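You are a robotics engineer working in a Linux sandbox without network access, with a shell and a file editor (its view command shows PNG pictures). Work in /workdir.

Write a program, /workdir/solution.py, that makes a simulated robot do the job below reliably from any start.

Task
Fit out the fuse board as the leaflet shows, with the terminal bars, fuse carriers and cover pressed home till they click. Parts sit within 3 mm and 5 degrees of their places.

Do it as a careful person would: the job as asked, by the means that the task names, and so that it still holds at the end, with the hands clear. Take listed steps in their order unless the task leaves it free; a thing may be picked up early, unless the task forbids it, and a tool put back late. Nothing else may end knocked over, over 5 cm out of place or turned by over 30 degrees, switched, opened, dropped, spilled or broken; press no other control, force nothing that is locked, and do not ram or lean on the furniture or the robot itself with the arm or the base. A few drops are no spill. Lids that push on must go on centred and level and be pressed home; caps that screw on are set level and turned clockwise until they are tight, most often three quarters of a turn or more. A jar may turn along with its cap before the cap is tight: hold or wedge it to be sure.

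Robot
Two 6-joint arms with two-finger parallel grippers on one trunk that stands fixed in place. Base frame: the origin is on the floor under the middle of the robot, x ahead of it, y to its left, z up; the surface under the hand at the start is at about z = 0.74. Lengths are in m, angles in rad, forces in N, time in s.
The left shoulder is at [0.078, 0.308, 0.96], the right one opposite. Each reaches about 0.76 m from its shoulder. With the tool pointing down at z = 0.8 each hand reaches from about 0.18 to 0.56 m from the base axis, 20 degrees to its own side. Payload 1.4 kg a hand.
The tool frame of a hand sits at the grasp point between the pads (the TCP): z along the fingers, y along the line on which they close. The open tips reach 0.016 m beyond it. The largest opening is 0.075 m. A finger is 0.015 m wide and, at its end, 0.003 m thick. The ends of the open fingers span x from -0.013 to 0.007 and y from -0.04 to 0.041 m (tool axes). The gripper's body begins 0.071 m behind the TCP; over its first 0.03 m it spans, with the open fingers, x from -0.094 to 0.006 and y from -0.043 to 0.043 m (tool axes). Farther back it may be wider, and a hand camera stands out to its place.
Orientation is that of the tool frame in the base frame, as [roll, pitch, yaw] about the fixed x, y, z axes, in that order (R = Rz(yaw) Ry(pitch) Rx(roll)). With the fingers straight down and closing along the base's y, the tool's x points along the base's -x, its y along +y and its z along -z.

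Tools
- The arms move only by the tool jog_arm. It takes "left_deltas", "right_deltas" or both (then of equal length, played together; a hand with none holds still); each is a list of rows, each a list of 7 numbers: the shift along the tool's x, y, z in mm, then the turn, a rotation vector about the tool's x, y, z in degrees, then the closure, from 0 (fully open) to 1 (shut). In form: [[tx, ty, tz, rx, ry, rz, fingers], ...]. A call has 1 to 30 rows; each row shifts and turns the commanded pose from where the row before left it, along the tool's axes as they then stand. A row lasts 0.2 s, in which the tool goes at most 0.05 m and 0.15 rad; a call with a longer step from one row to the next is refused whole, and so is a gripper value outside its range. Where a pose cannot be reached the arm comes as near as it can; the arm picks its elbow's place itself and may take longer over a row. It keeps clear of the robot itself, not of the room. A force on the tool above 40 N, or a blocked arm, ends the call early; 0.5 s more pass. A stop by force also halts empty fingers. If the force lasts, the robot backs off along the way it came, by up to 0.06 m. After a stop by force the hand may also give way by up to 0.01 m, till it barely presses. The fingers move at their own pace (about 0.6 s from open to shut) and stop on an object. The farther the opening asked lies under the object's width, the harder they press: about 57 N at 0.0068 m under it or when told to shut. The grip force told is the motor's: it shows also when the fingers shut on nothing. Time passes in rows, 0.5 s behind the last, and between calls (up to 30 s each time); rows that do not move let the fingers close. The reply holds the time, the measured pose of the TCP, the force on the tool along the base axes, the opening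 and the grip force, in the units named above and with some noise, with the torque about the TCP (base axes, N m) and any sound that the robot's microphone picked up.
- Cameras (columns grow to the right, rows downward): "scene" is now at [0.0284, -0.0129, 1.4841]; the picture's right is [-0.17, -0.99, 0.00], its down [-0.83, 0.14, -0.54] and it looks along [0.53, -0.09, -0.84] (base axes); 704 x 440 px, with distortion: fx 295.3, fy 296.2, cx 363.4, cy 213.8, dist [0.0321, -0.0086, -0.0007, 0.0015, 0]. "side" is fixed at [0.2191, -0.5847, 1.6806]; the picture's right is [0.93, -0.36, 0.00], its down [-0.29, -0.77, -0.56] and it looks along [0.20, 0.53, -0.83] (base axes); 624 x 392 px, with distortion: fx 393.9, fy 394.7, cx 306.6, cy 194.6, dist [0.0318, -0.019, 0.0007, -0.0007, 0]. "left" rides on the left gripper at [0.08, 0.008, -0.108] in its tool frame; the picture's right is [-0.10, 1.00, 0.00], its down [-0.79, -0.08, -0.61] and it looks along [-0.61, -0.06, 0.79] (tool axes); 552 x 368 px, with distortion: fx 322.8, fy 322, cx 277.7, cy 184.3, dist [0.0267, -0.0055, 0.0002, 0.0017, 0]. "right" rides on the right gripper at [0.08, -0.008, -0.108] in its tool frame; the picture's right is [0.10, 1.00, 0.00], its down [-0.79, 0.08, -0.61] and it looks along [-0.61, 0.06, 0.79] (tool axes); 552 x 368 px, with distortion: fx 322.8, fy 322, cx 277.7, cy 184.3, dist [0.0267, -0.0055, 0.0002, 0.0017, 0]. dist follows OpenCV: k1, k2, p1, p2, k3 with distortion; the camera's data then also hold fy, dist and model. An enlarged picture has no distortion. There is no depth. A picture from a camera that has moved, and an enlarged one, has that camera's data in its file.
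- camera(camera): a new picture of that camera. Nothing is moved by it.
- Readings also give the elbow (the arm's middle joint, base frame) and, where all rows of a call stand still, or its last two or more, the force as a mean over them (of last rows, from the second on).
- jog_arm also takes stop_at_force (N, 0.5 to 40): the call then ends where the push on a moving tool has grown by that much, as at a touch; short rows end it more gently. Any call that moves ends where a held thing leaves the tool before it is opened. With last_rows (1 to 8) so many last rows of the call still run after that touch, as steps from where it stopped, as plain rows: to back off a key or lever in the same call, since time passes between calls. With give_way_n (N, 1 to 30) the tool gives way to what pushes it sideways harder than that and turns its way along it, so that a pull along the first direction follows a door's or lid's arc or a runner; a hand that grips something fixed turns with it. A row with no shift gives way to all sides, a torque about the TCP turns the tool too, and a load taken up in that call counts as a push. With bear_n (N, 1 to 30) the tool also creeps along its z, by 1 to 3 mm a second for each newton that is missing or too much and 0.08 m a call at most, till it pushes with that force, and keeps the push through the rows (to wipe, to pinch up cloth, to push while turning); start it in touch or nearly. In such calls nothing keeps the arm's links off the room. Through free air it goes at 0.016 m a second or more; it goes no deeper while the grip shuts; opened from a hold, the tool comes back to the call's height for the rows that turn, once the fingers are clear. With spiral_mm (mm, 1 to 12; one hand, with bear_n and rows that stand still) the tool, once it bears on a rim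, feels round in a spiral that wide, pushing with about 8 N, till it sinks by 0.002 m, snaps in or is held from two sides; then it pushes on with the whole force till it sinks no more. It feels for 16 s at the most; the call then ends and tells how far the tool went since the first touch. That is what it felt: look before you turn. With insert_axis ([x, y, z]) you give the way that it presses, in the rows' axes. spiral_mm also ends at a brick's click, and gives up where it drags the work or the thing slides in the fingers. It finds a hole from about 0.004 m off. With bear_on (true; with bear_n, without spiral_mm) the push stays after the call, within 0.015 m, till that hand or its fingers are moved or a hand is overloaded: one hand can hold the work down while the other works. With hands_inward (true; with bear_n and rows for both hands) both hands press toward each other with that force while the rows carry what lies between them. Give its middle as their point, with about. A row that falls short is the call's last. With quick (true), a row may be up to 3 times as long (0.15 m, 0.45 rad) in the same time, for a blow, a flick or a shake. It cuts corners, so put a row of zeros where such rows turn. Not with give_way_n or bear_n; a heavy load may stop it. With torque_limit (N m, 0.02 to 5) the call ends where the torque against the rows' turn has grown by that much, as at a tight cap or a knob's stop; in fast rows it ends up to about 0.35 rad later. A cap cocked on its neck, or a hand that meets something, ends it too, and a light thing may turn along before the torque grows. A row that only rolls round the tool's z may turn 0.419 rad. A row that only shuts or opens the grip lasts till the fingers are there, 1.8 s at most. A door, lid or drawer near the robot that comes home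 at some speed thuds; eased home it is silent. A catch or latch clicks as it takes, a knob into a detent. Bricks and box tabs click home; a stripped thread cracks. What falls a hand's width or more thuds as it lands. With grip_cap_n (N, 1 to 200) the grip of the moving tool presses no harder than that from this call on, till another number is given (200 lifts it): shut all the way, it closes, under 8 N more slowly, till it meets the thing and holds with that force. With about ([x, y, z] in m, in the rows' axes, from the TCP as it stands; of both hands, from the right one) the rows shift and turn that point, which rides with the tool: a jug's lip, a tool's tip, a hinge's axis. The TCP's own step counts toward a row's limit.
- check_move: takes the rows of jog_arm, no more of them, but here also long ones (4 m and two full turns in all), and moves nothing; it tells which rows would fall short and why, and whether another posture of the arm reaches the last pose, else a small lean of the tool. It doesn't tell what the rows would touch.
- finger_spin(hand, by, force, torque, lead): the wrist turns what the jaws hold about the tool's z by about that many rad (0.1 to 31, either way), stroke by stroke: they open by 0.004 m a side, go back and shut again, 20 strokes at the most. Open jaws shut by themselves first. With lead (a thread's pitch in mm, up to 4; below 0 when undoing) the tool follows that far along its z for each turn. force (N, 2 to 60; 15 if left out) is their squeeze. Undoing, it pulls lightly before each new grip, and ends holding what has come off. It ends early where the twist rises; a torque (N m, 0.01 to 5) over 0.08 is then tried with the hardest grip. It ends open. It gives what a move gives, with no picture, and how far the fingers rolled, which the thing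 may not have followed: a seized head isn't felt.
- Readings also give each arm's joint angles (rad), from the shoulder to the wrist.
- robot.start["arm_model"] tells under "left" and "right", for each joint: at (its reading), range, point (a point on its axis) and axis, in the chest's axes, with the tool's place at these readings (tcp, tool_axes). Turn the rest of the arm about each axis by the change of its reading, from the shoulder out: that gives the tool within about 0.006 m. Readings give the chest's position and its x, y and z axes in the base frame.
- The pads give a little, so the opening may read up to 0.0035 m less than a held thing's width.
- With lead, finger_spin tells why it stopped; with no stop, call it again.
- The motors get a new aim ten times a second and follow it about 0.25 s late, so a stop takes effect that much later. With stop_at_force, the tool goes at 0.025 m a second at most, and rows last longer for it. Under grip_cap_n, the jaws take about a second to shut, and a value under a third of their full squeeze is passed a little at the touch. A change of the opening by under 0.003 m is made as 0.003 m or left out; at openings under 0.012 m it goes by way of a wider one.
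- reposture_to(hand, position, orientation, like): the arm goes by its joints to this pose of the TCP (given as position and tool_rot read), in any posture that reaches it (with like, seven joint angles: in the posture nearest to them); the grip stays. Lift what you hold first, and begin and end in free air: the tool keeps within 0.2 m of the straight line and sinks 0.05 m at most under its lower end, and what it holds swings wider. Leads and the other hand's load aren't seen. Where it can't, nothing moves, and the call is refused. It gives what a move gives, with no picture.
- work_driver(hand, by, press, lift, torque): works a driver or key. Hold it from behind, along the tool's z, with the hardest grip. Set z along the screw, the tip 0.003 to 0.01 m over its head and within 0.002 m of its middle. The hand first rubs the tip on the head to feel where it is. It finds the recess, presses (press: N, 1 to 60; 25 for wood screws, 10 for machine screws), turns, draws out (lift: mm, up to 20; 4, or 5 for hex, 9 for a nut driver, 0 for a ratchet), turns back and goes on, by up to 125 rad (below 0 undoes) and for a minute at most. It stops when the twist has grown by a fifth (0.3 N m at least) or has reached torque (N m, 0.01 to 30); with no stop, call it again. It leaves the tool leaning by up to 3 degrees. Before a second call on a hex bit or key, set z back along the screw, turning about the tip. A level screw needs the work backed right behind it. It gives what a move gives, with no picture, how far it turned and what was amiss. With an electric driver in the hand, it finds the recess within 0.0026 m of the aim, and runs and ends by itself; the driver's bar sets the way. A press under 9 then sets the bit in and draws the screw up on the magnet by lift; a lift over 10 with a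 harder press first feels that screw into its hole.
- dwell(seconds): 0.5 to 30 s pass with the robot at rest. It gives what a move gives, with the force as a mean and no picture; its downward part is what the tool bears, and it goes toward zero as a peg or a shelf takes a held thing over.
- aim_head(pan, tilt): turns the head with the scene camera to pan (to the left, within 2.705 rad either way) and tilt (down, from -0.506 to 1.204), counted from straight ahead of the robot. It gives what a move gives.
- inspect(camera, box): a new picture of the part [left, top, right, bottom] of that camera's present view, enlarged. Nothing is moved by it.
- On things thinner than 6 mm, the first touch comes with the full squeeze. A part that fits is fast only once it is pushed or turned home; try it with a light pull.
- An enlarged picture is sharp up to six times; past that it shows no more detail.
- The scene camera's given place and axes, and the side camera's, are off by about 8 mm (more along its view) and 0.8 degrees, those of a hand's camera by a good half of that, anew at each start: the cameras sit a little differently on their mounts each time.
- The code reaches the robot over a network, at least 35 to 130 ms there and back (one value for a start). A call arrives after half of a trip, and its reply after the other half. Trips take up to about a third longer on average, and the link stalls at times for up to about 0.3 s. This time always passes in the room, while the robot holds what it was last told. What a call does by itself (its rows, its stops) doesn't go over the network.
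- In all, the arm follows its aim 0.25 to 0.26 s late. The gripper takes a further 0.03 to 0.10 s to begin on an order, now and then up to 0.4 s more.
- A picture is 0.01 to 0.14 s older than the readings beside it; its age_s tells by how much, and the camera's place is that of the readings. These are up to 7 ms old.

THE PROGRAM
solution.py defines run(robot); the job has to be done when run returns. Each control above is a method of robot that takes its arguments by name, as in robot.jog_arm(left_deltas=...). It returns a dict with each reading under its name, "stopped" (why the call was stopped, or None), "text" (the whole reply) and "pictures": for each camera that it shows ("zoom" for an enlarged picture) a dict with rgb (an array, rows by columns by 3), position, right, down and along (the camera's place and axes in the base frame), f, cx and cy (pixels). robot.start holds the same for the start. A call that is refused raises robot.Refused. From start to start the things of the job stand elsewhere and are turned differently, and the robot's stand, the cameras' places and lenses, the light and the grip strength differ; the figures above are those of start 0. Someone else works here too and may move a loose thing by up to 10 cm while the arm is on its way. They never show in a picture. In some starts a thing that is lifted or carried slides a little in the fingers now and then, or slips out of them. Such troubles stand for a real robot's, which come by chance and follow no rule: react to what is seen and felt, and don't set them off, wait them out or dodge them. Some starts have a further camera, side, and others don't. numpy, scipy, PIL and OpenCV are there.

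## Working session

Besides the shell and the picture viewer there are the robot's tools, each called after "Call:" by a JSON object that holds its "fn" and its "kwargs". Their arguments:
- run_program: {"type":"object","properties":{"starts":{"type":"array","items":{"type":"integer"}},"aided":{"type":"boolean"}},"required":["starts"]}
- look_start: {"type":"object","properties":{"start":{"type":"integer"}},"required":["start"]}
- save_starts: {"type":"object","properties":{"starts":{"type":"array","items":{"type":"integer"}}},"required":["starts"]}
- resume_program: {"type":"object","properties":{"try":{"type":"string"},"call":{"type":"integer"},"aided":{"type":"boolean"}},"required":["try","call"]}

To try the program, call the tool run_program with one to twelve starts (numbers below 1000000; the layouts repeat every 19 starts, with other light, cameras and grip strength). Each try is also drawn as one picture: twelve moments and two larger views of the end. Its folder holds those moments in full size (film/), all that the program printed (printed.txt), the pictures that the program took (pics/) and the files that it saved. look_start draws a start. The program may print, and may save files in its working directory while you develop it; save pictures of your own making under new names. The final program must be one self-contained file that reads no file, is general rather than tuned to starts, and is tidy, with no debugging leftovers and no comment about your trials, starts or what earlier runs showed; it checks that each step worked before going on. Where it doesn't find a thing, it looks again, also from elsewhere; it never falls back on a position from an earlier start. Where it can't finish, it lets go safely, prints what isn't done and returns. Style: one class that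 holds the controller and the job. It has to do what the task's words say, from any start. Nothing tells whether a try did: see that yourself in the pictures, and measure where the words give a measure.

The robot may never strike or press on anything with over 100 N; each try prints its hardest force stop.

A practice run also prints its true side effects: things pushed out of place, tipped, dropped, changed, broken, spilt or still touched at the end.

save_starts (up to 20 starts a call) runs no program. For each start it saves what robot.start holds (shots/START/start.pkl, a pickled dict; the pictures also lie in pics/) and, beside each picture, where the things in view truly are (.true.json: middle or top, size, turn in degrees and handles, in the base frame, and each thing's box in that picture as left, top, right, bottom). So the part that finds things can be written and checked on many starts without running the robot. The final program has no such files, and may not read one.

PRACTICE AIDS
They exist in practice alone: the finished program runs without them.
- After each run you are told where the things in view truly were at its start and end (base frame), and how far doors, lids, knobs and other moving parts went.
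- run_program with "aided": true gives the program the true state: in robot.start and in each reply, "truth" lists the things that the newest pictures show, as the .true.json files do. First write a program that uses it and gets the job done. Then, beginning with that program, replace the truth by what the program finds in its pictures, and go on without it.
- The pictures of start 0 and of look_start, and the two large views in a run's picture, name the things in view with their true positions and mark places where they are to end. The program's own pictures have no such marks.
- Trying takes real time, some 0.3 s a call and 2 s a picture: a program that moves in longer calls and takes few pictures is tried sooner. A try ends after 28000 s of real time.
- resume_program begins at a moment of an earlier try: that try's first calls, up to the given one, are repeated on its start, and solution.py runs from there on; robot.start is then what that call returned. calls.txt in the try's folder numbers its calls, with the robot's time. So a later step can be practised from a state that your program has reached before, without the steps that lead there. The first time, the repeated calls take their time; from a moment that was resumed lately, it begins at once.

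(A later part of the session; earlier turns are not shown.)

```bash
cd /workdir; head -c 29000 src/f_job.py
```

```text
# ---------------------------------------------------------------- the controller and the job

LEANS = (-35, -30, -25, -20, -15, -10, 0, 10, 15, 20, 25, 30, 35, 40, 44, 48, 52, 56, 60, 64, 68)
DOWN = 5.0    # a shield that stands no higher over its seat than this is all the way in
FLEX = 0.45    # mm for each newton by which the arm bends without its readings showing it
AIMS = ((-0.6, 0), (-2.2, 0), (1.2, 0), (-0.6, 2), (-0.6, -2), (-4, 0), (3, 0),
        (-2.5, 2), (-2.5, -2), (1.2, 2), (1.2, -2), (-0.6, 0))    # where to try when a part lands on a rim
NUDGES = ((0, 0), (-4, 0), (4, 0), (0, 2), (0, -2))    # sideways forces that free a part hanging on an edge
PUSHES = (4, 10, 14, 18, 21, 24, 27, 30)    # the forces with which the fingertips press a part home
GRIP_DOUBT = spread((0.6, 1.8, 1.5), (1.5, 1, 1))    # of a part's pose in the hand
SLIDE_DOUBT = spread((0.3, 5, 4), (9, 1, 1))    # and what is added to that if the part has slid
FREE_PLACES = list(product((360, 405, 470), range(-120, 361, 60)))    # where parts may be put down on the way
FAR = 560.0    # a part that lies farther ahead may be out of a plain grip's reach
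SHAKE = (0, 0.5, -0.5, 0.5, -0.5, 0)    # small rolls of the hand, which free the joints from their friction


class FuseBoardJob:
    """Steps that fail raise RuntimeError; the hand then lets go, looks again and tries anew."""

    def __init__(self, robot):
        self.robot = robot
        self.sizes = {name: picture["rgb"].shape[1::-1] for name, picture in robot.start["pictures"].items()}
        self.arms = [make_arm(name, robot.start) for name in ("left", "right")]
        self.seats, self.loose, self.rack, self.mirages, self.doubted = seats(), [], [], [], set()
        self.board = self.leaflet = self.head = self.whole = self.working = self.pressed = None
        self.take_readings(robot.start)
        for arm in self.arms:
            arm.aim = arm.read
            arm.eye = inverse(make_view(robot.start["pictures"][arm.name]).told) @ arm.read

    # ------------------------------------------------------------ moving

    def take_readings(self, reply):
        if self.pressed is not None and any(sound in str(reply.get("heard")) for sound in ("snap", "click")):
            self.pressed.filled = self.pressed.done = True
        for arm in self.arms:
            axes = Rotation.from_euler("xyz", reply[f"{arm.name}_tool_rot"]).as_matrix()
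            arm.read = frame(np.array(reply[f"{arm.name}_position"]) * 1000, axes)
            arm.joints = solve(arm, arm.read, np.array(reply[f"{arm.name}_joint angles"])[JOINTS])[0]
            arm.pose = true_pose(arm, arm.joints)
            arm.opening = reply[f"{arm.name}_opening"] * 1000
            arm.force = np.array(reply[f"{arm.name}_ft_force"])

    def send(self, arm, aims=(), pace=30.0, still=0, pushing=False):
        """Leads the command through poses, in rows rounded as the robot rounds them; False if a push is stopped."""
        rows = []
        for aim in aims:
            start, twist = arm.aim, between(arm.aim, aim)
            count = int(max(np.linalg.norm(twist[:3]) / pace, np.linalg.norm(twist[3:]) / 0.12)) + 1
            for n in range(1, count + 1):
                row = between(arm.aim, start @ step(twist * n / count))
                rows.append([*row[:3].round(1), *np.degrees(row[3:]).round(2), arm.closure])
                arm.aim = arm.aim @ frame(rows[-1][:3]) @ spin(*rows[-1][3:6])
        rows = np.array(rows + [[0] * 6 + [arm.closure]] * still, float).tolist()
        for first in range(0, len(rows), 30):
            reply = self.robot.jog_arm(**{f"{arm.name}_deltas": rows[first:first + 30]})
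            self.take_readings(reply)
            if reply["stopped"] or "out of reach" in reply["text"]:
                self.hold_still(arm, reply)
                if pushing and reply["stopped"]:
                    return False
                raise RuntimeError(f"the {arm.name} arm was stopped: {reply['stopped'] or 'out of reach'}")
        return True

    def hold_still(self, arm, reply):
        """A stop changes the command by an unknown amount; this sets it to the pose of the reply."""
        arm.aim = arm.read
        with suppress(self.robot.Refused):
            self.take_readings(self.robot.reposture_to(
                hand=arm.name, position=reply[f"{arm.name}_position"], orientation=reply[f"{arm.name}_tool_rot"],
                like=reply[f"{arm.name}_joint angles"]))

    def set_fingers(self, arm, opening):
        arm.closure = float(np.clip(1 - opening / FULL_OPENING, 0, 1))
        for _ in range(3):
            with suppress(RuntimeError):
                return self.send(arm, still=3)
        raise RuntimeError(f"the {arm.name} fingers do not move")

    def reach(self, arm, target):
        joints, room = joints_for(arm, target)
        if room < 2:
            raise RuntimeError(f"the {arm.name} arm cannot reach {target[:3, 3].round()}")
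        return joints

    def command(self, arm, target, force=0.0, point=None, aside=(0, 0)):
        """The command that holds the tool at a pose while a point of it pushes down, and perhaps aside."""
        joints = self.reach(arm, target)
        weight = 0 if arm.held is None else KINDS[arm.held.thing.kind].weight
        lead = give(arm, joints, (*aside, weight - force), (0, 0, 0) if point is None else point - target[:3, 3])
        return frame(arm.trim) @ forward(arm, np.clip(joints + lead, arm.low + 0.02, arm.high - 0.02))[0]

    def glide(self, arm, target, pace=10.0, shake=SHAKE):
        """Goes straight to a nearby pose; gives how far the tool stays off, along the base axes."""
        aim = self.command(arm, target)
        self.send(arm, [aim @ spin(z=roll) for roll in shake], pace)
        return (arm.pose - target)[:3, 3]

    def settle(self, arm, target, within=1.0, pace=10.0, rounds=5):
        """Glides to a pose and trims the command until the tool is there."""
        for count in range(rounds):
            miss = self.glide(arm, target, pace)
            note('  settle', miss) #DEV
            if np.linalg.norm(miss[:2]) < within and abs(miss[2]) < 2 + within:
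                break
            arm.trim = np.clip(arm.trim - (0.4 if count else 0.15) * miss, (-4, -4, -4), (4, 4, 12))
        return miss

    def rise(self, arm, height, pace=6.0):
        """Goes straight up, and a little towards the robot if the arm is at full stretch."""
        target = drawn_back(arm, raised(arm.pose, height), 7)
        for _ in range(3):
            if self.glide(arm, target, pace, SHAKE[-3:])[2] > -4:
                break

    def sweep(self, arm, *stations, pace=35.0):
        """A free move by the joints, through these joint angles."""
        path = [solve(arm, arm.aim, arm.joints)[0]]
        for joints in np.clip(stations, arm.low + 0.04, arm.high - 0.04):
            path += list(np.linspace(path[-1], joints, int(np.abs(joints - path[-1]).max() / 0.11) + 2)[1:])
        arm.trim = np.zeros(3)
        self.send(arm, [forward(arm, joints)[0] for joints in path[1:]], pace)

    def known(self, without=None):
        things = [(thing.model, thing.pose) for thing in self.loose if thing is not without]
        return [(self.board_model(), self.board), self.leaflet, *things]

    def obstacles(self, without=None):
        return self.known(without) + self.rack

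    def travel(self, arm, target):
        """Goes to a pose over everything in between, and not along the leaflet at the back."""
        points = hand_points(FULL_OPENING * (1 - arm.closure) if arm.held is None else arm.opening)
        if arm.held is not None:
            points = np.r_[points, apply(arm.held.pose, surface_points(arm.held.model))]
        start, obstacles = arm.pose, self.obstacles()
        drawn = [frame((min(0, 600 - pose[0, 3]), 0, 0)) @ pose for pose in (start, target)]
        way = [start, *drawn, target] if np.linalg.norm((start - target)[:2, 3]) > 60 else [start, target]
        level = min(max(start[2, 3], target[2, 3]), min(start[2, 3], target[2, 3]) + 60)
        floor = TABLE_Z + (62 if len(way) > 2 else 15)
        for lift in (0, 12, 25, 40, 55, 70, 90, 115):
            stations = [joints_for(arm, drawn_back(arm, raised(pose, max(0, level + lift - pose[2, 3])), 11))[0]
                        for pose in way]
            swept = np.concatenate([apply(true_pose(arm, joints), points)
                                    for a, b in zip(stations, stations[1:])
                                    for joints in np.linspace(a, b, int(np.abs(a - b).max() / 0.04) + 2)])
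            if swept[:, 2].min() > floor and clearance(swept, obstacles) > 12:
                break
        pace = 35 if arm.held is None else 25
        if level + lift > start[2, 3] + 10:
            self.sweep(arm, stations[0], pace=pace)
        self.sweep(arm, *stations[1:], pace=pace)
        if np.linalg.norm((true_pose(arm, stations[-1]) - target)[:3, 3]) > 2:
            self.sweep(arm, self.reach(arm, target), pace=15)

    def park(self, arm):
        """Takes the hand out of the head camera's view and out of the other hand's way."""
        target = pointing((170, arm.side * 540, 950), arm.side * 45)
        if self.board is None:
            self.sweep(arm, self.reach(arm, target))
        elif np.linalg.norm((arm.pose - target)[:3, 3]) > 60:
            self.travel(arm, target)

    def approach(self, arm, target, opening):
        """Parks the other hand and brings this one, empty, to a pose."""
        self.park(self.arms[arm is self.arms[0]])
        self.working, arm.closure = arm, float(1 - opening / FULL_OPENING)
        self.travel(arm, target)

    def bear(self, arm, target, force, point=None, aside=(0, 0)):
        """Pushes a point down with a force; gives how far the tool is off the target."""
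        aim = self.command(arm, target, force, point, aside)
        kept_up = self.send(arm, [aim @ spin(z=roll) for roll in SHAKE[-3:]], pace=10, pushing=True)
        miss = (arm.pose - target)[:3, 3] + (0, 0, FLEX * force * kept_up)
        note('bear', force, np.array(aside, float), arm.force, miss, between(target, arm.pose)[3:] * 57.3, self.pressed and self.pressed.done) #DEV
        return miss

    def strength(self, arm, target, point):
        """The hardest push that the arm can keep up in this pose."""
        return MOST_GIVE / np.abs(give(arm, joints_for(arm, target)[0], (0, 0, -1), point - target[:3, 3])).max()

    # ------------------------------------------------------------ seeing

    def picture(self, camera, box=None):
        box = (0, 0, *self.sizes[camera]) if box is None else box
        return make_view(self.robot.inspect(camera=camera, box=[int(side) for side in box])["pictures"]["zoom"])

    def zoom_on(self, name, whole, camera, middle, reach):
        """An enlarged part of a camera's whole picture that holds the table this far round a point."""
        box = np.array(list(product((-1, 1), (-1, 1), (0, 1)))) * (*reach, 50) + (*middle[:2], TABLE_Z)
        pixels = project(whole, apply(inverse(camera), box))
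        low, high = np.clip(pixels.min(0), 0, whole.size - 30), np.clip(pixels.max(0), 30, whole.size)
        return self.picture(name, np.minimum([*low, *high], self.sizes[name] * 2))

    def board_model(self, without=None):
        blocks = board_blocks()
        for seat in self.seats:
            if seat.filled and seat is not without:
                shape = KINDS[seat.kind]
                size = np.abs(seat.pose[:3, :3] @ shape.size)
                blocks.append(block(*apply(seat.pose, (0, 0, shape.base)), size, seat.colour, shape.radius, 0.4))
        return solid(blocks)

    def find_the_board(self):
        """Finds the board, from it the head camera's true pose, and the leaflet behind it."""
        for pan, tilt in ((0.0, 0.95), (0.15, 0.9), (-0.15, 1.0)):
            self.take_readings(self.robot.aim_head(pan=pan, tilt=tilt))
            self.whole = self.picture("scene")
            rough = find_board(self.whole)
            if rough is None:
                continue
            view = self.zoom_on("scene", self.whole, self.whole.told, rough[:3, 3], (110, 215))
            fit = locate(view, self.board_model(), inverse(view.told) @ rough, spread(8, 1.5))
            if fit.quality > 0.5:
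                board = levelled(view.told @ fit.pose, TABLE_Z)
                self.head = board @ inverse(fit.pose)
                self.leaflet = find_leaflet(self.whole, self.head, board)
                if self.leaflet is not None:
                    self.board = board
                    return
        raise RuntimeError("the board and its leaflet are not to be seen")

    def unseen(self):
        """The kinds and colours of the parts that are neither on the board nor known to lie elsewhere."""
        wanted = Counter((seat.kind, seat.colour) for seat in self.seats if not seat.filled)
        return list((wanted - Counter((thing.kind, thing.colour) for thing in self.loose)).elements())

    def chart(self, views, camera, spared=()):
        """The map of some pictures without the things that are known already, save their boxes of some colours."""
        views, spared = [copied(view) for view in views], [RGB[colour] for colour in spared]
        for view, (model, pose) in product(views, self.known() + self.mirages):
            for span, colour in zip(model.span, model.colour):
                if tuple(colour) not in spared:
                    hide(view, apply(inverse(camera) @ pose, list(product(*span))), 1)
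        return table_map(views, camera)

    def take_stock(self, name, whole, camera, views, untouched=()):
        """Adds the parts that a camera's pictures show; it looks closely at those that may have fallen."""
        for thing in find_parts(self.chart(views, camera), self.unseen()):
            if (thing.kind, thing.colour) not in self.doubted or any(same_place(thing, other) for other in untouched):
                self.loose.append(thing)
            elif thing.kind == "cover":
                thing.flat, thing.doubt = False, ASKEW_DOUBT
                self.loose.append(thing)
        note('stock', len(self.loose), self.unseen()) #DEV
        for kind, colour in (part for part in self.unseen() if part in self.doubted and part[0] != "cover"):
            things = [examine(self.zoom_on(name, whole, camera, point, (60, 60)), camera, kind, colour, point, self.obstacles())
                      for point in patches(self.chart(views, camera, ("wood", "housing")), colour)]
            for t in things: note('  fallen', t.score, t.flat, apply(t.pose, middle_of(kind)[:3, 3]), t.pose[2, :3], heading(t.pose @ lie_of(t.pose))) #DEV
            self.loose += sorted((thing for thing in things if thing.score > 0.25), key=lambda thing: thing.score)[-1:]

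    def survey(self):
        """Finds the parts that are not yet on the board; the hands look for those hidden from the head."""
        for arm in self.arms:
            self.park(arm)
        self.doubted |= {(thing.kind, thing.colour) for thing in self.loose if thing.handled}
        untouched, self.loose = [thing for thing in self.loose if not thing.handled], []
        views = [self.zoom_on("scene", self.whole, self.head, (550, y), (260, 240)) for y in (-340, 0, 340)]
        self.take_stock("scene", self.whole, self.head, views, untouched)
        self.mirages = []
        note('survey', len(self.loose)) #DEV
        for arm, (x, y) in product(self.arms[::-1], ((540, 470), (540, 380), (530, 290), (490, 200), (440, 110))):
            if self.unseen():
                self.approach(arm, drawn_back(arm, pointing((x, arm.side * y, 880), -arm.side * 80), 12), 0)
                view = self.look(arm)
                self.take_stock(arm.name, view, arm.pose @ inverse(arm.eye), [view], untouched)
        self.doubted |= set(self.unseen())
        racked = [(solid(rack_blocks()), thing.pose) for thing in self.loose if thing.ground == "wood"]
        self.rack = max(racked, self.rack, key=len)

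    def calibrate_camera(self, arm):
        """Finds where the hand's camera truly sits from the fingertips, which stay dark on any background."""
        def misfit(twist):
            return np.r_[(project(view, apply(arm.eye @ step(twist), tips)) - found).ravel(),
                         twist[:3] * 0.05, twist[3:] * 40]
        self.set_fingers(arm, FULL_OPENING)
        tips, pictures = (APEX + (0, arm.opening / 2, 0)) * [(1, -1, 1), (1, 1, 1)], []
        for x, y, lean in ((300, 350, -10), (280, 280, -15), (260, 380, -20), (330, 420, -5), (250, 310, -10)):
            self.sweep(arm, self.reach(arm, pointing((x, arm.side * y, 930), 0, lean)))
            view = self.picture(arm.name)
            pictures.append(view.rgb)
            view.rgb = np.max(pictures, 0)
            found = [find_apex(view, pixel) for pixel in project(view, apply(arm.eye, tips))]
            if len(pictures) >= 3 and all(pixel is not None for pixel in found):
                result = least_squares(misfit, np.zeros(6))
                note('eye', result.x * DEG, result.cost) #DEV
                if result.cost < 1.0:
                    arm.eye = arm.eye @ step(result.x)
                    return
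        raise RuntimeError(f"the {arm.name} fingertips are not to be seen")

    def calibrate_arm(self, arm):
        """Looks at the board from several postures to learn the arm's errors."""
        self.park(self.arms[arm is self.arms[0]])
        good = 0
        for x, y, z, yaw, lean in ((80, -60, 160, 0, 15), (30, -30, 125, 0, 35), (110, -40, 120, 75, -20),
                                   (100, -70, 140, -25, 10), (60, -50, 170, 20, 25), (20, -80, 150, 0, 20)):
            target = pointing(apply(self.board, (-arm.side * x, y, z)), arm.side * yaw, lean)
            self.sweep(arm, self.reach(arm, drawn_back(arm, target, 14)))
            good += self.sight_board(arm, self.look(arm), tries=1200 if good else 3000) is not None
            if good == 3:
                return
        raise RuntimeError(f"the {arm.name} camera does not make out the board")

    def look(self, arm):
        view = self.picture(arm.name)
        hide_hand(view, arm.eye, arm.opening)
        return view

    def sight_board(self, arm, view, covered=(), tries=800):
        """Learns from the board where the arm is; gives the board's pose in the camera's frame, or None."""
        view = copied(view)
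        if len(covered):
            hide(view, covered, 6)
        doubt, tool = tool_doubt(arm), inverse(self.board) @ arm.pose
        fit = locate(view, self.board_model(), arm.eye @ inverse(tool), carried(doubt, tool), tries=tries)
        seen = self.board @ inverse(fit.pose) @ arm.eye
        cov, surprise = carried(fit.cov, inverse(seen) @ self.board), between(arm.pose, seen)
        note('board', fit.match, fit.quality, surprise * DEG, np.sqrt(np.diag(cov)) * DEG) #DEV
        if fit.match < 0.5 or fit.quality < 0.45 or surprise @ np.linalg.solve(doubt + cov, surprise) > 50:
            return None
        learn(arm, seen, cov)
        arm.pose = true_pose(arm, arm.joints)
        return fit.pose

    def sight_loose(self, arm, thing, closely=None):
        """A loose part's pose as this arm has to reckon with it here; closely: its pose in the last sighting."""
        view, camera, lie = self.look(arm), arm.eye @ inverse(arm.pose), lie_of(thing.pose)
        around = self.known(thing) if thing.ground == "wood" else self.obstacles(thing)
        others = [(model, camera @ place) for model, place in around
                  if np.linalg.norm((place - thing.pose)[:2, 3]) < 90 + 0.9 * model.span.max()]
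        doubt = carried(tool_doubt(arm), inverse(thing.pose @ lie) @ arm.pose) + thing.doubt
        guesses = [] if closely is None else [(closely, spread(1.5, (0.4, 0.4, 2) if thing.flat else 2))]
        for pose, cov in (*guesses, (thing.pose, doubt)):
            fit = locate_part(view, turned_model(thing.model, lie), camera @ pose @ lie, cov, others, tries=600)
            note('loose', fit.match, fit.quality, between(camera @ pose @ lie, fit.pose) * DEG) #DEV
            if fit.match > 0.5 and fit.quality > 0.45:
                pose = inverse(camera) @ fit.pose @ lie.T
                pose = levelled(pose) if thing.flat else pose
                thing.pose = raised(pose, thing.pose[2, 3] - pose[2, 3])
                return pose
        if thing.score is not None:
            self.mirages.append((thing.model, thing.pose))
        raise RuntimeError(f"the {thing.colour} {thing.kind} is not where it was")

    def sight_held(self, arm, view):
        """Measures anew how the part lies in the hand, where it may have slid; tells whether it was made out."""
        held = arm.held
        others = [(self.board_model(), arm.eye @ inverse(arm.pose) @ self.board)]
        near = locate(view, held.model, arm.eye @ held.gripped, GRIP_DOUBT, others, tries=500)
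        far = locate_part(view, held.model, arm.eye @ held.gripped, GRIP_DOUBT + SLIDE_DOUBT, others, tries=500)
        for fit in near, far: note('held', fit.match, fit.quality, between(arm.eye @ held.gripped, fit.pose) * DEG) #DEV
        fit = far if far.match + far.quality > near.match + near.quality + 0.22 else near
        if fit.quality > 0.4:
            held.pose = inverse(arm.eye) @ fit.pose
        return fit.quality > 0.4

    def sight_seated(self, arm, seat):
        """The pose, in its seat's frame, of a part that has been let go there; None if it is not made out."""
        view, model = self.look(arm), part_model(seat.kind, seat.colour)
        place = arm.eye @ inverse(arm.pose) @ self.board @ seat.pose
        board = self.sight_board(arm, view, apply(raised(place, 2), corners(model)[::len(model.span)]))
        board = place @ inverse(seat.pose) if board is None else board
        for doubt in spread((0.8, 1, 2.5), (4, 3, 1)), spread((3, 1.5, 2.5), (4, 9, 1)):
            fit = locate(view, model, board @ raised(seat.pose, 1), doubt, [(self.board_model(seat), board)], tries=500)
            note('seated', fit.match, fit.quality, between(board @ seat.pose, fit.pose) * DEG) #DEV
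            if fit.quality > 0.4:
                return inverse(board @ seat.pose) @ fit.pose
        return None

    def lies_flat(self, arm, seat):
        pose = self.sight_seated(arm, seat)
        return pose is not None and np.linalg.norm(pose[:3, 3]) < 2.5 and pose[2, 2] > np.cos(np.radians(4))

    # ------------------------------------------------------------ planning

    def strain(self, arm, tool, opening, obstacles, least_room=9):
        """A cost for a tool pose, from the room that joints and hand have and from mishaps at like poses."""
        points = apply(tool, hand_points(opening))
        if points[:, 2].min() < TABLE_Z - 3.5 or np.linalg.norm(apply(tool, WRIST) - arm.points[0]) > WRIST_REACH:
            return np.inf
        room = joints_for(arm, raised(tool, 10))[1]
        gap = clearance(points, obstacles) if room > least_room else 0
        shunned = sum(15 + 25 * (np.linalg.norm(between(pose, tool)[3:]) < 0.15)
                      for pose in arm.failures if np.linalg.norm((pose - tool)[:3, 3]) < 30)
        return np.inf if gap < 0.5 else 0.15 * max(0, 22 - room) ** 2 + 8 * max(0, 3 - gap) + shunned

    def hands(self, least=-90, most=90):
        return [(number, lean) for number in (0, 1) for lean in LEANS if least <= lean <= most]

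    def ways_to_take(self, thing, pose, hands, slants=()):
        """The best grip on a thing at this pose, for each (arm's number, lean) that has one."""
        around, points, ways = self.obstacles(thing), surface_points(thing.model), {}
        slants = slants if pose[2, 2] > 0.999 else ()
        slants = [(0, 0), *dict.fromkeys((a * roll, b * skew) for roll, skew in slants for a in (-1, 1) for b in (-1, 1)
                                         if clearance(apply(pose @ spin(z=b * skew), points), around) > 4)]
        for hand, (roll, skew), flip, slack in product(hands, slants, (0, 180), (14, 8)):
            cost, best = 1.5 * abs(roll) + 0.7 * abs(skew) + 14 - slack, ways.get(hand, Record(cost=np.inf))
            if cost < best.cost:
                grip = grasp(thing.kind, hand[1], flip, roll, skew)
                opening = opening_for(thing.kind, hand[1], roll, skew, slack)
                cost += self.strain(self.arms[hand[0]], pose @ grip, opening, around)
                if cost < best.cost:
                    ways[hand] = Record(cost=cost, grip=grip, hold=grasp(thing.kind, hand[1]),
                                        width=KINDS[thing.kind].size[0], opening=opening)
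                    ways[hand].roll, ways[hand].skew = roll, skew #DEV
        return ways

    def ways_to_set(self, thing, goal, hands, tilts=()):
        """The best turn of a held thing at its goal, for each (arm's number, lean) that has one."""
        width, around, ways = KINDS[thing.kind].size[0], self.obstacles(thing), {}
        for (number, lean), flip, tilt in product(hands, (0, 180), both_ways(tilts)):
            turned = spin(z=flip) @ frame((0, 0, 0.09 * abs(tilt))) @ spin(y=tilt)
            tool = raised(goal @ turned @ grasp(thing.kind, lean), 3)
            cost = self.strain(self.arms[number], tool, width + 2, around) + 3 * abs(tilt) + 0.5 * abs(lean - 5)
            if cost < ways.get((number, lean), Record(cost=np.inf)).cost:
                ways[number, lean] = Record(cost=cost, turned=turned)
        return ways

    def plan(self, thing, takings, settings):
        """The best pair of a way to take a thing and a way to set it down, or None."""
        return cheapest(Record(thing=thing, arm=self.arms[number], lean=lean, take=take, spot=None,
                               turned=settings[number, lean].turned,
                               cost=take.cost + settings[number, lean].cost + 10 * (self.arms[number] is not self.working))
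                        for (number, lean), take in takings.items() if (number, lean) in settings)

    def plan_relay(self, thing, settings):
        """A plan that takes a thing, lying as it does, to a free spot from where it could be fitted if upright."""
        shape, middle, lie = KINDS[thing.kind], middle_of(thing.kind), lie_of(thing.pose)
        upright, (width, _, height) = middle @ lie @ inverse(middle), shape.size @ np.abs(lie[:3, :3])
        takings = self.ways_to_take(thing, thing.pose @ upright, self.hands(), shape.slants)
        hands = sorted(takings, key=lambda hand: takings[hand].cost + 0.5 * abs(hand[1]))[:3]
        around, points, plans = self.obstacles(thing), surface_points(thing.model), []
        for place, yaw in product(FREE_PLACES, (-90, -45, 0, 45)) if hands else ():
            spot = frame((*place, TABLE_Z + shape.below + (height - shape.size[2]) / 2)) @ spin(z=yaw)
            if clearance(apply(spot, points), around) > 25:
                there = self.plan(thing, takings, self.ways_to_set(thing, spot, hands))
                onward = there and self.plan(thing, self.ways_to_take(thing, spot, settings), settings)
                if onward:
                    there.spot, there.turned = spot @ inverse(upright), upright @ there.turned @ inverse(upright)
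                    there.cost += onward.cost + 0.03 * np.linalg.norm((spot - thing.pose)[:2, 3])
                    plans.append(there)
        for take in takings.values():
            take.grip, take.hold = upright @ take.grip, upright @ take.hold
            take.width, take.opening = width, min(take.opening + width - take.width, FULL_OPENING)
        return cheapest(plans)

    def ways_to_turn(self, thing, pose, places, most):
        """Plans, the best first, that lay a thing down at some place with at most so many turns left to do."""
        around, plans = self.obstacles(thing), []
        for rest, arm in product(resting_poses(thing.kind), self.arms):
            turns, takings = turns_left(thing.kind, rest), {}
            for take in all_grips(thing.kind) if turns <= most else ():
                cost = take.cost + awkwardness(pose @ take.grip, take.opening) + awkwardness(rest @ take.grip, take.opening)
                best = takings.get(take.way, (np.inf,))[0]
                if cost < best and (cost := cost + self.strain(arm, pose @ take.grip, take.opening, around, 13)) < best:
                    takings[take.way] = cost, take
            takings = sorted(takings.values(), key=lambda pair: pair[0])[:6]
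            for place, yaw in product(places, range(0, 360, 30)):
                spot = frame((*place, 0)) @ spin(z=yaw) @ rest
                plans.append(cheapest(
                    Record(thing=thing, arm=arm, take=take, spot=spot, turned=np.eye(4), place=place, turns=turns,
                           cost=cost + 50 * turns + self.strain(arm, spot @ take.grip, take.opening, around, 13))
                    for cost, take in takings))
        return sorted((plan for plan in plans if plan and plan.cost < np.inf), k
```

```bash
cd /workdir; tail -c +28900 src/f_job.py; cat src/dev.py; cat tmp/s_like.py
```

```text
t, take in takings))
        return sorted((plan for plan in plans if plan and plan.cost < np.inf), key=lambda plan: plan.cost)

    def plan_turn(self, thing, settings):
        """A plan that lays a fallen or hemmed-in part down where it can be fitted from, or else turned further."""
        around = self.obstacles(thing)
        places = [place for place in FREE_PLACES if clearance(np.array([(*place, TABLE_Z + 8)]), around, 50) == 50]
        places = sorted(places, key=lambda place: np.linalg.norm(place - thing.pose[:2, 3]))[:7]
        plans = self.ways_to_turn(thing, thing.pose, places, turns_left(thing.kind, thing.pose) + (not thing.flat))
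        for plan in plans[:80]:
            if self.plan(thing, self.ways_to_take(thing, plan.spot, settings), settings):
                return plan
        return next((plan for plan in plans[:80] if self.ways_to_turn(thing, plan.spot, [plan.place], plan.turns - 1)), None)

    def plan_drag(self, thing):
        """A plan that hooks a far part from behind and draws it nearer along the table."""
        around, plans, near_enough = self.obstacles(thing), [], min(660, thing.pose[0, 3] - 60)
        for arm, lean, flip, beyond in product(self.arms, range(-58, 59, 4), (0, 180), (10, 7, 4)):
            lie = lie_of(thing.pose) @ spin(z=flip)
            grip, back = hook(thing.kind, lie, lean, beyond), -np.sign(lean) * levelled(thing.pose @ lie)[:3, 0]
            cost = self.strain(arm, thing.pose @ grip, 0, around, 4) if abs(lean) > 20 else np.inf
            for length in range(15, 151, 15) if cost < np.inf else ():
                pose = frame(back * length) @ thing.pose
                if (clearance(apply(pose, surface_points(thing.model)), around) < 18
                        or self.strain(arm, pose @ grip, 0, around, 4) == np.inf):
                    break
                plans.append(Record(thing=thing, arm=arm, grip=grip, shift=back * length,
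                                    cost=cost + 0.5 * abs(lean) - 3 * beyond + max(pose[0, 3], near_enough) + 0.1 * length))
        return cheapest(plans)

    # ------------------------------------------------------------ handling parts

    def holds(self, arm):
        return arm.held is not None and abs(arm.opening + 1 - arm.held.width) < 3

    def pick(self, plan):
        """Takes a part and lifts it; gives False if, seen from near, it calls for another plan."""
        arm, thing, take = plan.arm, plan.thing, plan.take
        arm.goal = thing.pose @ take.grip
        over = depth_of_grip(thing.model, thing.pose, arm.goal, take.width) + 9
        self.approach(arm, drawn_back(arm, raised(arm.goal, over + 16), 9), take.opening)
        pose = self.sight_loose(arm, thing)
        if joints_for(arm, raised(pose @ take.grip, 10))[1] < 6:
            return False
        self.settle(arm, drawn_back(arm, raised(pose @ take.grip, over), 5), 2.0)
        target, thing.handled = self.sight_loose(arm, thing, pose) @ take.grip, True
        miss = self.settle(arm, target, 1.2, pace=3, rounds=4)
        if miss[2] > 3.2:
            raise RuntimeError(f"the fingers do not get down beside the {thing.colour} {thing.kind}")
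        self.set_fingers(arm, 0)
        note('gripped', miss, arm.opening) #DEV
        held = frame(-miss @ target[:3, :3] * (1, 0, 1)) @ inverse(take.hold)
        after = make_thing(thing.kind, thing.colour, *((thing.pose, thing.ground) if plan.spot is None else [plan.spot]))
        rest = arm.joints if plan.spot is None else joints_for(arm, plan.spot @ plan.turned @ inverse(held))[0]
        arm.held = Record(thing=after, model=part_model(thing.kind, thing.colour), width=take.width,
                          pose=held, gripped=held, rest=rest)
        after.handled = True
        if not self.holds(arm):
            arm.held = None
            self.set_fingers(arm, max(take.opening, arm.opening + 6))
            raise RuntimeError(f"the fingers missed the {thing.colour} {thing.kind}")
        self.loose = [other for other in self.loose if other is not thing]
        self.send(arm, [self.command(arm, drawn_back(arm, raised(arm.pose, KINDS[thing.kind].below + rise), 5))
                        for rise in (3, 8, 14, 22)], pace=5)
        if not self.holds(arm):
            raise RuntimeError(f"the {thing.colour} {thing.kind} has slipped out of the hand")
        return True

    def let_go(self, arm, target, slack):
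        """Keeps the part lightly down on its place, opens the fingers a little and takes them straight up."""
        with suppress(RuntimeError):
            self.send(arm, [self.command(arm, target, 1.2)], pace=15)
        note('eased', (arm.pose - target)[:3, 3]) #DEV
        held, arm.held = arm.held, None
        self.set_fingers(arm, held.width + slack)
        self.rise(arm, depth_of_grip(held.model, target @ held.pose, target, held.width) + 16, pace=4)

    def put_down(self, arm):
        """Stands the held part on its resting place on the table, or in the rack's slots."""
        thing, below, goal = arm.held.thing, KINDS[arm.held.thing.kind].below, true_pose(arm, arm.held.rest)
        self.travel(arm, drawn_back(arm, raised(goal, below + 22), 9))
        for offset in AIMS if thing.ground == "wood" else [(0, 0)]:
            target = drawn_back(arm, frame((*offset, 0)) @ goal, 5)
            self.settle(arm, drawn_back(arm, raised(target, below + 8), 5), 1.0 if thing.ground == "wood" else 3.0)
            self.glide(arm, target, pace=2)
            if self.bear(arm, target, 2)[2] < 9:
                break
        thing.pose = levelled(arm.pose @ arm.held.pose, thing.pose[2, 3])
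        self.loose.append(thing)
        self.let_go(arm, target, 10)

    def drag(self, plan):
        """Hooks a part from behind with the shut fingers and draws it along the table."""
        arm, thing = plan.arm, plan.thing
        arm.goal = thing.pose @ plan.grip
        self.approach(arm, drawn_back(arm, raised(arm.goal, 30), 11), 0)
        pose = self.sight_loose(arm, thing)
        if joints_for(arm, raised(pose @ plan.grip, 10))[1] < 2.5:
            return
        self.settle(arm, raised(pose @ plan.grip, 14), 2.0)
        target = self.sight_loose(arm, thing, pose) @ plan.grip
        self.glide(arm, target, pace=3)
        note('hooked', (arm.pose - target)[:3, 3]) #DEV
        self.send(arm, [self.command(arm, frame(plan.shift * share) @ target, 1.5) for share in np.linspace(0, 1, 8)],
                  pace=6)
        note('dragged', (arm.pose - target)[:3, 3], arm.force) #DEV
        self.rise(arm, 30)
        thing.pose = frame(plan.shift) @ thing.pose
        self.sight_loose(arm, thing)

    def line_up(self, arm, place, height):
        """Holds the part true over a place; gives the tool's pose for the part at that place."""
        for count in range(4):
            self.settle(arm, raised(place @ inverse(arm.held.pose), height + (0 if count else 5)), 1.0 if count else 2.5)
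            view = self.look(arm)
            seen = self.sight_held(arm, view)
            board = self.sight_board(arm, view, apply(arm.eye @ arm.held.pose, corners(arm.held.model)))
            if seen and board is not None and count:
                note('off', (self.board @ inverse(board) @ arm.eye @ arm.held.pose - place)[:3, 3]) #DEV
                break
        target = place @ inverse(arm.held.pose)
        if np.linalg.norm((arm.pose - target)[:2, 3]) > 1:
            self.settle(arm, raised(target, height))
        return target

    def press_in(self, arm, target, seat):
        """Lowers the held part into its seat and presses it down; the seat is filled if it goes in."""
        shape, self.pressed = KINDS[seat.kind], seat
        point = apply(target @ arm.held.pose, (0, 0, shape.base + shape.size[2] / 2))
        self.glide(arm, target, pace=2)
        height = self.bear(arm, target, 4, point)[2]
        if height > shape.caught:
            return
        most = max(1.25 * self.strength(arm, target, point), 11)
        for force in (force for force in shape.pushes if force <= most and not seat.done):
            for aside in NUDGES:
                height = self.bear(arm, target, force, point, aside)[2]
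                if height < shape.firm or seat.done:
                    break
        seat.filled = seat.done or height < shape.firm

    def insert(self, seat, plan):
        """Fits the held part into its seat, trying all round the aim if it lands on a rim."""
        arm, shape, place = plan.arm, KINDS[seat.kind], self.board @ seat.pose @ plan.turned
        target = arm.goal = place @ inverse(arm.held.pose)
        mishaps = 0
        for offset in AIMS:
            try:
                if np.linalg.norm((arm.pose - target)[:2, 3]) > 20:
                    self.travel(arm, raised(target, shape.entry + 16))
                target = self.line_up(arm, frame((*offset, 0)) @ place, shape.entry + 6)
                self.press_in(arm, target, seat)
            except RuntimeError as mishap:
                note('mishap', mishap) #DEV
                print(f"{seat.name}: {mishap}")
                arm.held.pose, mishaps = arm.held.gripped, mishaps + 1
                if not seat.filled:
                    self.retreat(arm)
            if seat.filled or not self.holds(arm) or mishaps == 4:
                break
        if not seat.filled:
            raise RuntimeError(f"the {seat.name} is not in")
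        self.let_go(arm, target, shape.release)
        if seat.kind == "shield":
            seat.done = self.lies_flat(arm, seat)
        else: self.lies_flat(arm, seat) #DEV

    def plan_push(self, seat, gripping):
        """The arm, tool pose and opening with which a part in its seat can be pressed hardest, and the point."""
        place, shape = self.board @ seat.pose, KINDS[seat.kind]
        point, leans = apply(place, (0, 0, shape.press[0])), range(0, 50, 5)
        if gripping:
            ways = [(raised(place @ grasp(seat.kind, lean, flip), 5), shape.size[0] + slack)
                    for lean, flip, slack in product(leans, (0, 180), (16, 6))]
        else:
            ways = [(poking(point, yaw, lean), shape.press[1]) for lean, yaw in product(leans, (-30, -15, 0, 15, 30))]
        around = [(self.board_model(seat), self.board), *self.obstacles()[1:]]
        return cheapest(Record(arm=arm, target=target, opening=opening, point=point,
                               cost=0.3 * self.strain(arm, raised(target, 4), opening, around) - 0.1 * opening
                               + 4 * (arm is not self.working) - self.strength(arm, target, point))
                        for arm, (target, opening) in product(self.arms, ways))

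    def push_home(self, seat):
        """Presses a part that lies in its seat, ever harder until it clicks.

        The fingertips do that from above; but they can tip a tall carrier over, so that is gripped if it will serve.
        """
        gripping = seat.kind == "carrier" and seat.pushed % 3 < 2
        plan = self.plan_push(seat, gripping)
        arm, target, seat.pushed = plan.arm, plan.target, seat.pushed + 1
        note('== push', seat.name, arm.name, gripping, plan.opening, between(pointing(plan.point), target)[3:] * 57.3, self.strength(arm, target, plan.point)) #DEV
        arm.goal, over = target, 14 + 6 * gripping
        self.approach(arm, raised(target, over + 14), plan.opening)
        pose = self.sight_seated(arm, seat)
        if seat.kind == "carrier" and pose is not None:
            target = frame(self.board[:3, 0] * apply(pose, (0, 0, top_of(seat.kind)))[0]) @ target
        self.settle(arm, raised(target, over), 1.0)
        self.pressed = seat
        first = self.glide(arm, target, pace=3)
        note('down', first) #DEV
        most = min(1.4 * self.strength(arm, target, plan.point) + 2, PUSHES[-1]) * (first[2] < 5 or not gripping)
        try:
            if gripping and most:
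                self.set_fingers(arm, 0)
            for force in (force for force in PUSHES if force <= most):
                miss = self.bear(arm, target, force, plan.point)
                seat.done |= seat.kind == "shield" and miss[2] < DOWN
                drift = np.abs((miss - first) @ self.board[:3, :2]) / (3 + 5 * gripping, 4 + 0.2 * force)
                if seat.done or drift.max() > 1 or not -8 < miss[2] < 13:
                    break
        finally:
            self.send(arm, [self.command(arm, raised(plan.target, -3 * gripping), 1.2 * gripping)], pace=15, pushing=True)
            self.set_fingers(arm, plan.opening)
        self.rise(arm, over + 11, pace=4)
        self.lies_flat(arm, seat) #DEV
        if not seat.done:
            raise RuntimeError(f"the {seat.name} does not click")

    def fill(self, seat):
        """Gets a fitting part into a seat, by way of the table if it lies awkwardly."""
        shape = KINDS[seat.kind]
        for _ in range(8):
            things = [thing for thing in self.loose if (thing.kind, thing.colour) == (seat.kind, seat.colour)]
            if not things:
                raise RuntimeError(f"there is no {seat.colour} {seat.kind} to be seen")
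            settings = self.ways_to_set(things[0], self.board @ seat.pose, self.hands(*shape.leans), shape.tilts)
            takings = [self.ways_to_take(thing, thing.pose, settings, () if shape.tilts else shape.slants) for thing in things]
            if plan := cheapest(self.plan(thing, ways, settings) for thing, ways in zip(things, takings)):
                note('==', seat.name, plan.arm.name, plan.lean, plan.take.roll, plan.take.skew, plan.take.opening, plan.cost, 'tilt', np.degrees(np.arcsin(plan.turned[2, 0]))) #DEV
                if self.pick(plan):
                    return self.insert(seat, plan)
                continue
            upright = [thing for thing in things if turns_left(seat.kind, thing.pose) == 0]
            far = [thing for thing in things if thing.pose[0, 3] > FAR and abs(thing.pose[2, 1]) < 0.3]
            if plan := (cheapest(self.plan_relay(thing, settings) for thing in upright)
                        or cheapest(self.plan_turn(thing, settings) for thing in things if seat.kind != "cover")
                        or cheapest(self.plan_relay(thing, settings) for thing in far if seat.kind == "bar")):
                note('== move', plan.thing.pose[:3, 3], plan.thing.pose[2, :3], plan.arm.name, getattr(plan.take, 'way', None) or (plan.lean, plan.take.roll, plan.take.skew), plan.take.opening, plan.cost, 'to', plan.spot[:3, 3], plan.spot[2, :3], (plan.thing.pose @ plan.take.grip)[:3, 2], (plan.spot @ plan.turned @ plan.take.hold)[:3, 2]) #DEV
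                if self.pick(plan):
                    self.put_down(plan.arm)
                    if plan.thing.pose[2, 2] < 0.99 or plan.spot[2, 2] < 0.99:
                        self.survey()
            elif plan := cheapest(self.plan_drag(thing) for thing in far):
                note('== drag', plan.thing.pose[:2, 3], plan.arm.name, plan.shift) #DEV
                self.drag(plan)
            else:
                break
        raise RuntimeError(f"the {seat.colour} {seat.kind} cannot be got at")

    def prepare(self):
        for arm in self.arms:
            self.calibrate_camera(arm)
            self.park(arm)
        self.find_the_board()
        for arm in self.arms:
            self.calibrate_arm(arm)
        self.survey()

    def retreat(self, arm):
        """Lifts the hand clear, also through the stops that friction causes at full stretch."""
        target = drawn_back(arm, raised(arm.pose, 30), 16)
        for _ in range(6):
            with suppress(RuntimeError):
                self.glide(arm, target, 6, [0])
                return

    def free_hand(self):
        """After a mishap: lifts the working hand clear and puts what it holds back where that came from."""
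        arm, self.pressed = self.working, None
        if arm is not None:
            self.retreat(arm)
            if self.holds(arm):
                self.put_down(arm)
            elif arm.held is not None:
                self.loose.append(arm.held.thing)
            arm.held = None

    def persist(self, seat, task, state):
        """Works on a seat until it is in this state, looking the table over again after each mishap."""
        for arm in self.arms:
            arm.failures = []
        for attempt in range(7):
            try:
                if attempt:
                    self.free_hand()
                    self.survey()
                if not getattr(seat, state):
                    task(seat)
                self.pressed = None
                return
            except RuntimeError as mishap:
                note('MISHAP', mishap) #DEV
                print(f"{seat.name}: {mishap}")
                if self.working is not None:
                    self.working.failures.append(self.working.goal)
        raise RuntimeError(f"the {seat.name} could not be fitted")

    def run(self):
        try:
            self.prepare()
            for seat in self.seats:
                self.persist(seat, self.fill, "filled")
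                self.persist(seat, self.push_home, "done")
        except RuntimeError as mishap:
            print(f"Stopping: {mishap}.")
            for _ in range(3):
                with suppress(RuntimeError):
                    self.free_hand()
        for arm in self.arms:
            with suppress(RuntimeError):
                self.park(arm)
        missing = [seat.name for seat in self.seats if not seat.done]
        print("Not done: " + ", ".join(missing) + "." if missing else "The fuse board is fitted out.")


def run(robot):
    FuseBoardJob(robot).run()
import pickle, time, traceback
DEG = np.array([1, 1, 1, 57.3, 57.3, 57.3])
LOG = Record(n=0, clock=0.0, fits=[], calls=[], lines=[], states={})
def note(*a):
    f = lambda x: ('[' + ' '.join(f'{v:.1f}' for v in x) + ']' if isinstance(x, np.ndarray) else f'{x:.2f}' if isinstance(x, (float, np.floating)) else str(x))
    LOG.lines.append(f'{LOG.n:4d} {LOG.clock:5.0f} ' + ' '.join(map(f, a)))
class Proxy:
    def __init__(s, robot): s._r = robot; s.start = robot.start; s.Refused = robot.Refused
    def __getattr__(s, name):
        def f(**k):
            LOG.n += 1
            r = getattr(s._r, name)(**k)
            if 'clock' in r:
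                LOG.clock = r['clock']
                LOG.calls.append((LOG.n, name, k, {a: b for a, b in r.items() if a not in ('pictures', 'text')}))
                odd = [l for l in r['text'].split('\n') if not l.startswith(('left_', 'right_', 'clock', 'chest', 'head pan', 'left joints', 'right joints', 'stops so far', 'truth'))]
                if odd: note('TEXT', ' / '.join(odd)[:300])
            elif 'pictures' in r: r['pictures']['zoom']['call'] = LOG.n
            return r
        return f
_make_view, _locate = make_view, locate
def make_view(p):
    v = _make_view(p); v.call = p.get('call'); return v
def locate(view, model, prior, cov, others=(), tries=1200):
    fit = _locate(view, model, prior, cov, others, tries)
    if tries != 300: LOG.fits.append(dict(call=view.call, free=cv2.imencode('.png', view.free)[1], model=model, prior=prior, cov=cov, others=others, tries=tries, fit=fit, line=len(LOG.lines)))
    return fit
def checkpoint(job):
    open('notes.txt', 'w').write('\n'.join(LOG.lines) + '\n')
    LOG.states[LOG.n] = pickle.dumps({k: v if k != 'whole' else Record(f=v.f, centre=v.centre, told=v.told, size=v.size) for k, v in vars(job).items() if k not in ('robot', 'prepare')})
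_fill = FuseBoardJob.fill
def fill(self, seat):
    self.send(self.arms[0], still=1); checkpoint(self); note('checkpoint'); return _fill(self, seat)
FuseBoardJob.fill = fill
_push = FuseBoardJob.push_home
def push_home(self, seat):
    self.send(self.arms[0], still=1); checkpoint(self); note('checkpoint'); return _push(self, seat)
FuseBoardJob.push_home = push_home
def script(job): job.run()
RESUME = None; FIRST = {}
def run(robot):
    try:
        if RESUME:
            import base64, zlib
            call, blob = RESUME[min(RESUME, key=lambda c: abs(c - robot.start['clock']))]
            job = FuseBoardJob.__new__(FuseBoardJob); vars(job).update(pickle.loads(zlib.decompress(base64.b64decode(blob)))); job.robot = Proxy(robot); LOG.n = call
            job.prepare = lambda: None; job.mirages = []
            if not hasattr(job, 'rack'):
                job.loose = [make_thing(t.kind, t.colour, t.pose, t.ground) for t in job.loose]; job.doubted = set()
                first = pickle.loads(zlib.decompress(base64.b64decode(FIRST[call]))) if call in FIRST else vars(job)
                job.rack = [(solid(rack_blocks()), t.pose) for t in first['loose'] if t.ground == 'wood']
            job.whole.size = np.array(job.sizes['scene'])
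            old = job.seats; job.seats = seats()
            for a, b in zip(old, job.seats): b.filled = a.filled; b.done = getattr(a, 'done', a.filled)
        else: job = FuseBoardJob(Proxy(robot))
        script(job)
    except Exception:
        note(traceback.format_exc()); print(traceback.format_exc()[-600:])
    finally:
        import resource; note('cpu', time.process_time(), 'MB', resource.getrusage(0).ru_maxrss / 1000)
        open('notes.txt', 'w').write('\n'.join(LOG.lines) + '\n'); pickle.dump(LOG, open('log.pkl', 'wb'))

def script(job):
    todo = [s for s in job.seats if not s.done]
    for seat in todo:
        if (seat.kind, seat.colour) == (todo[0].kind, todo[0].colour):
            job.persist(seat, job.fill, "filled"); job.persist(seat, job.push_home, "done")
    for arm in job.arms: job.park(arm)
```

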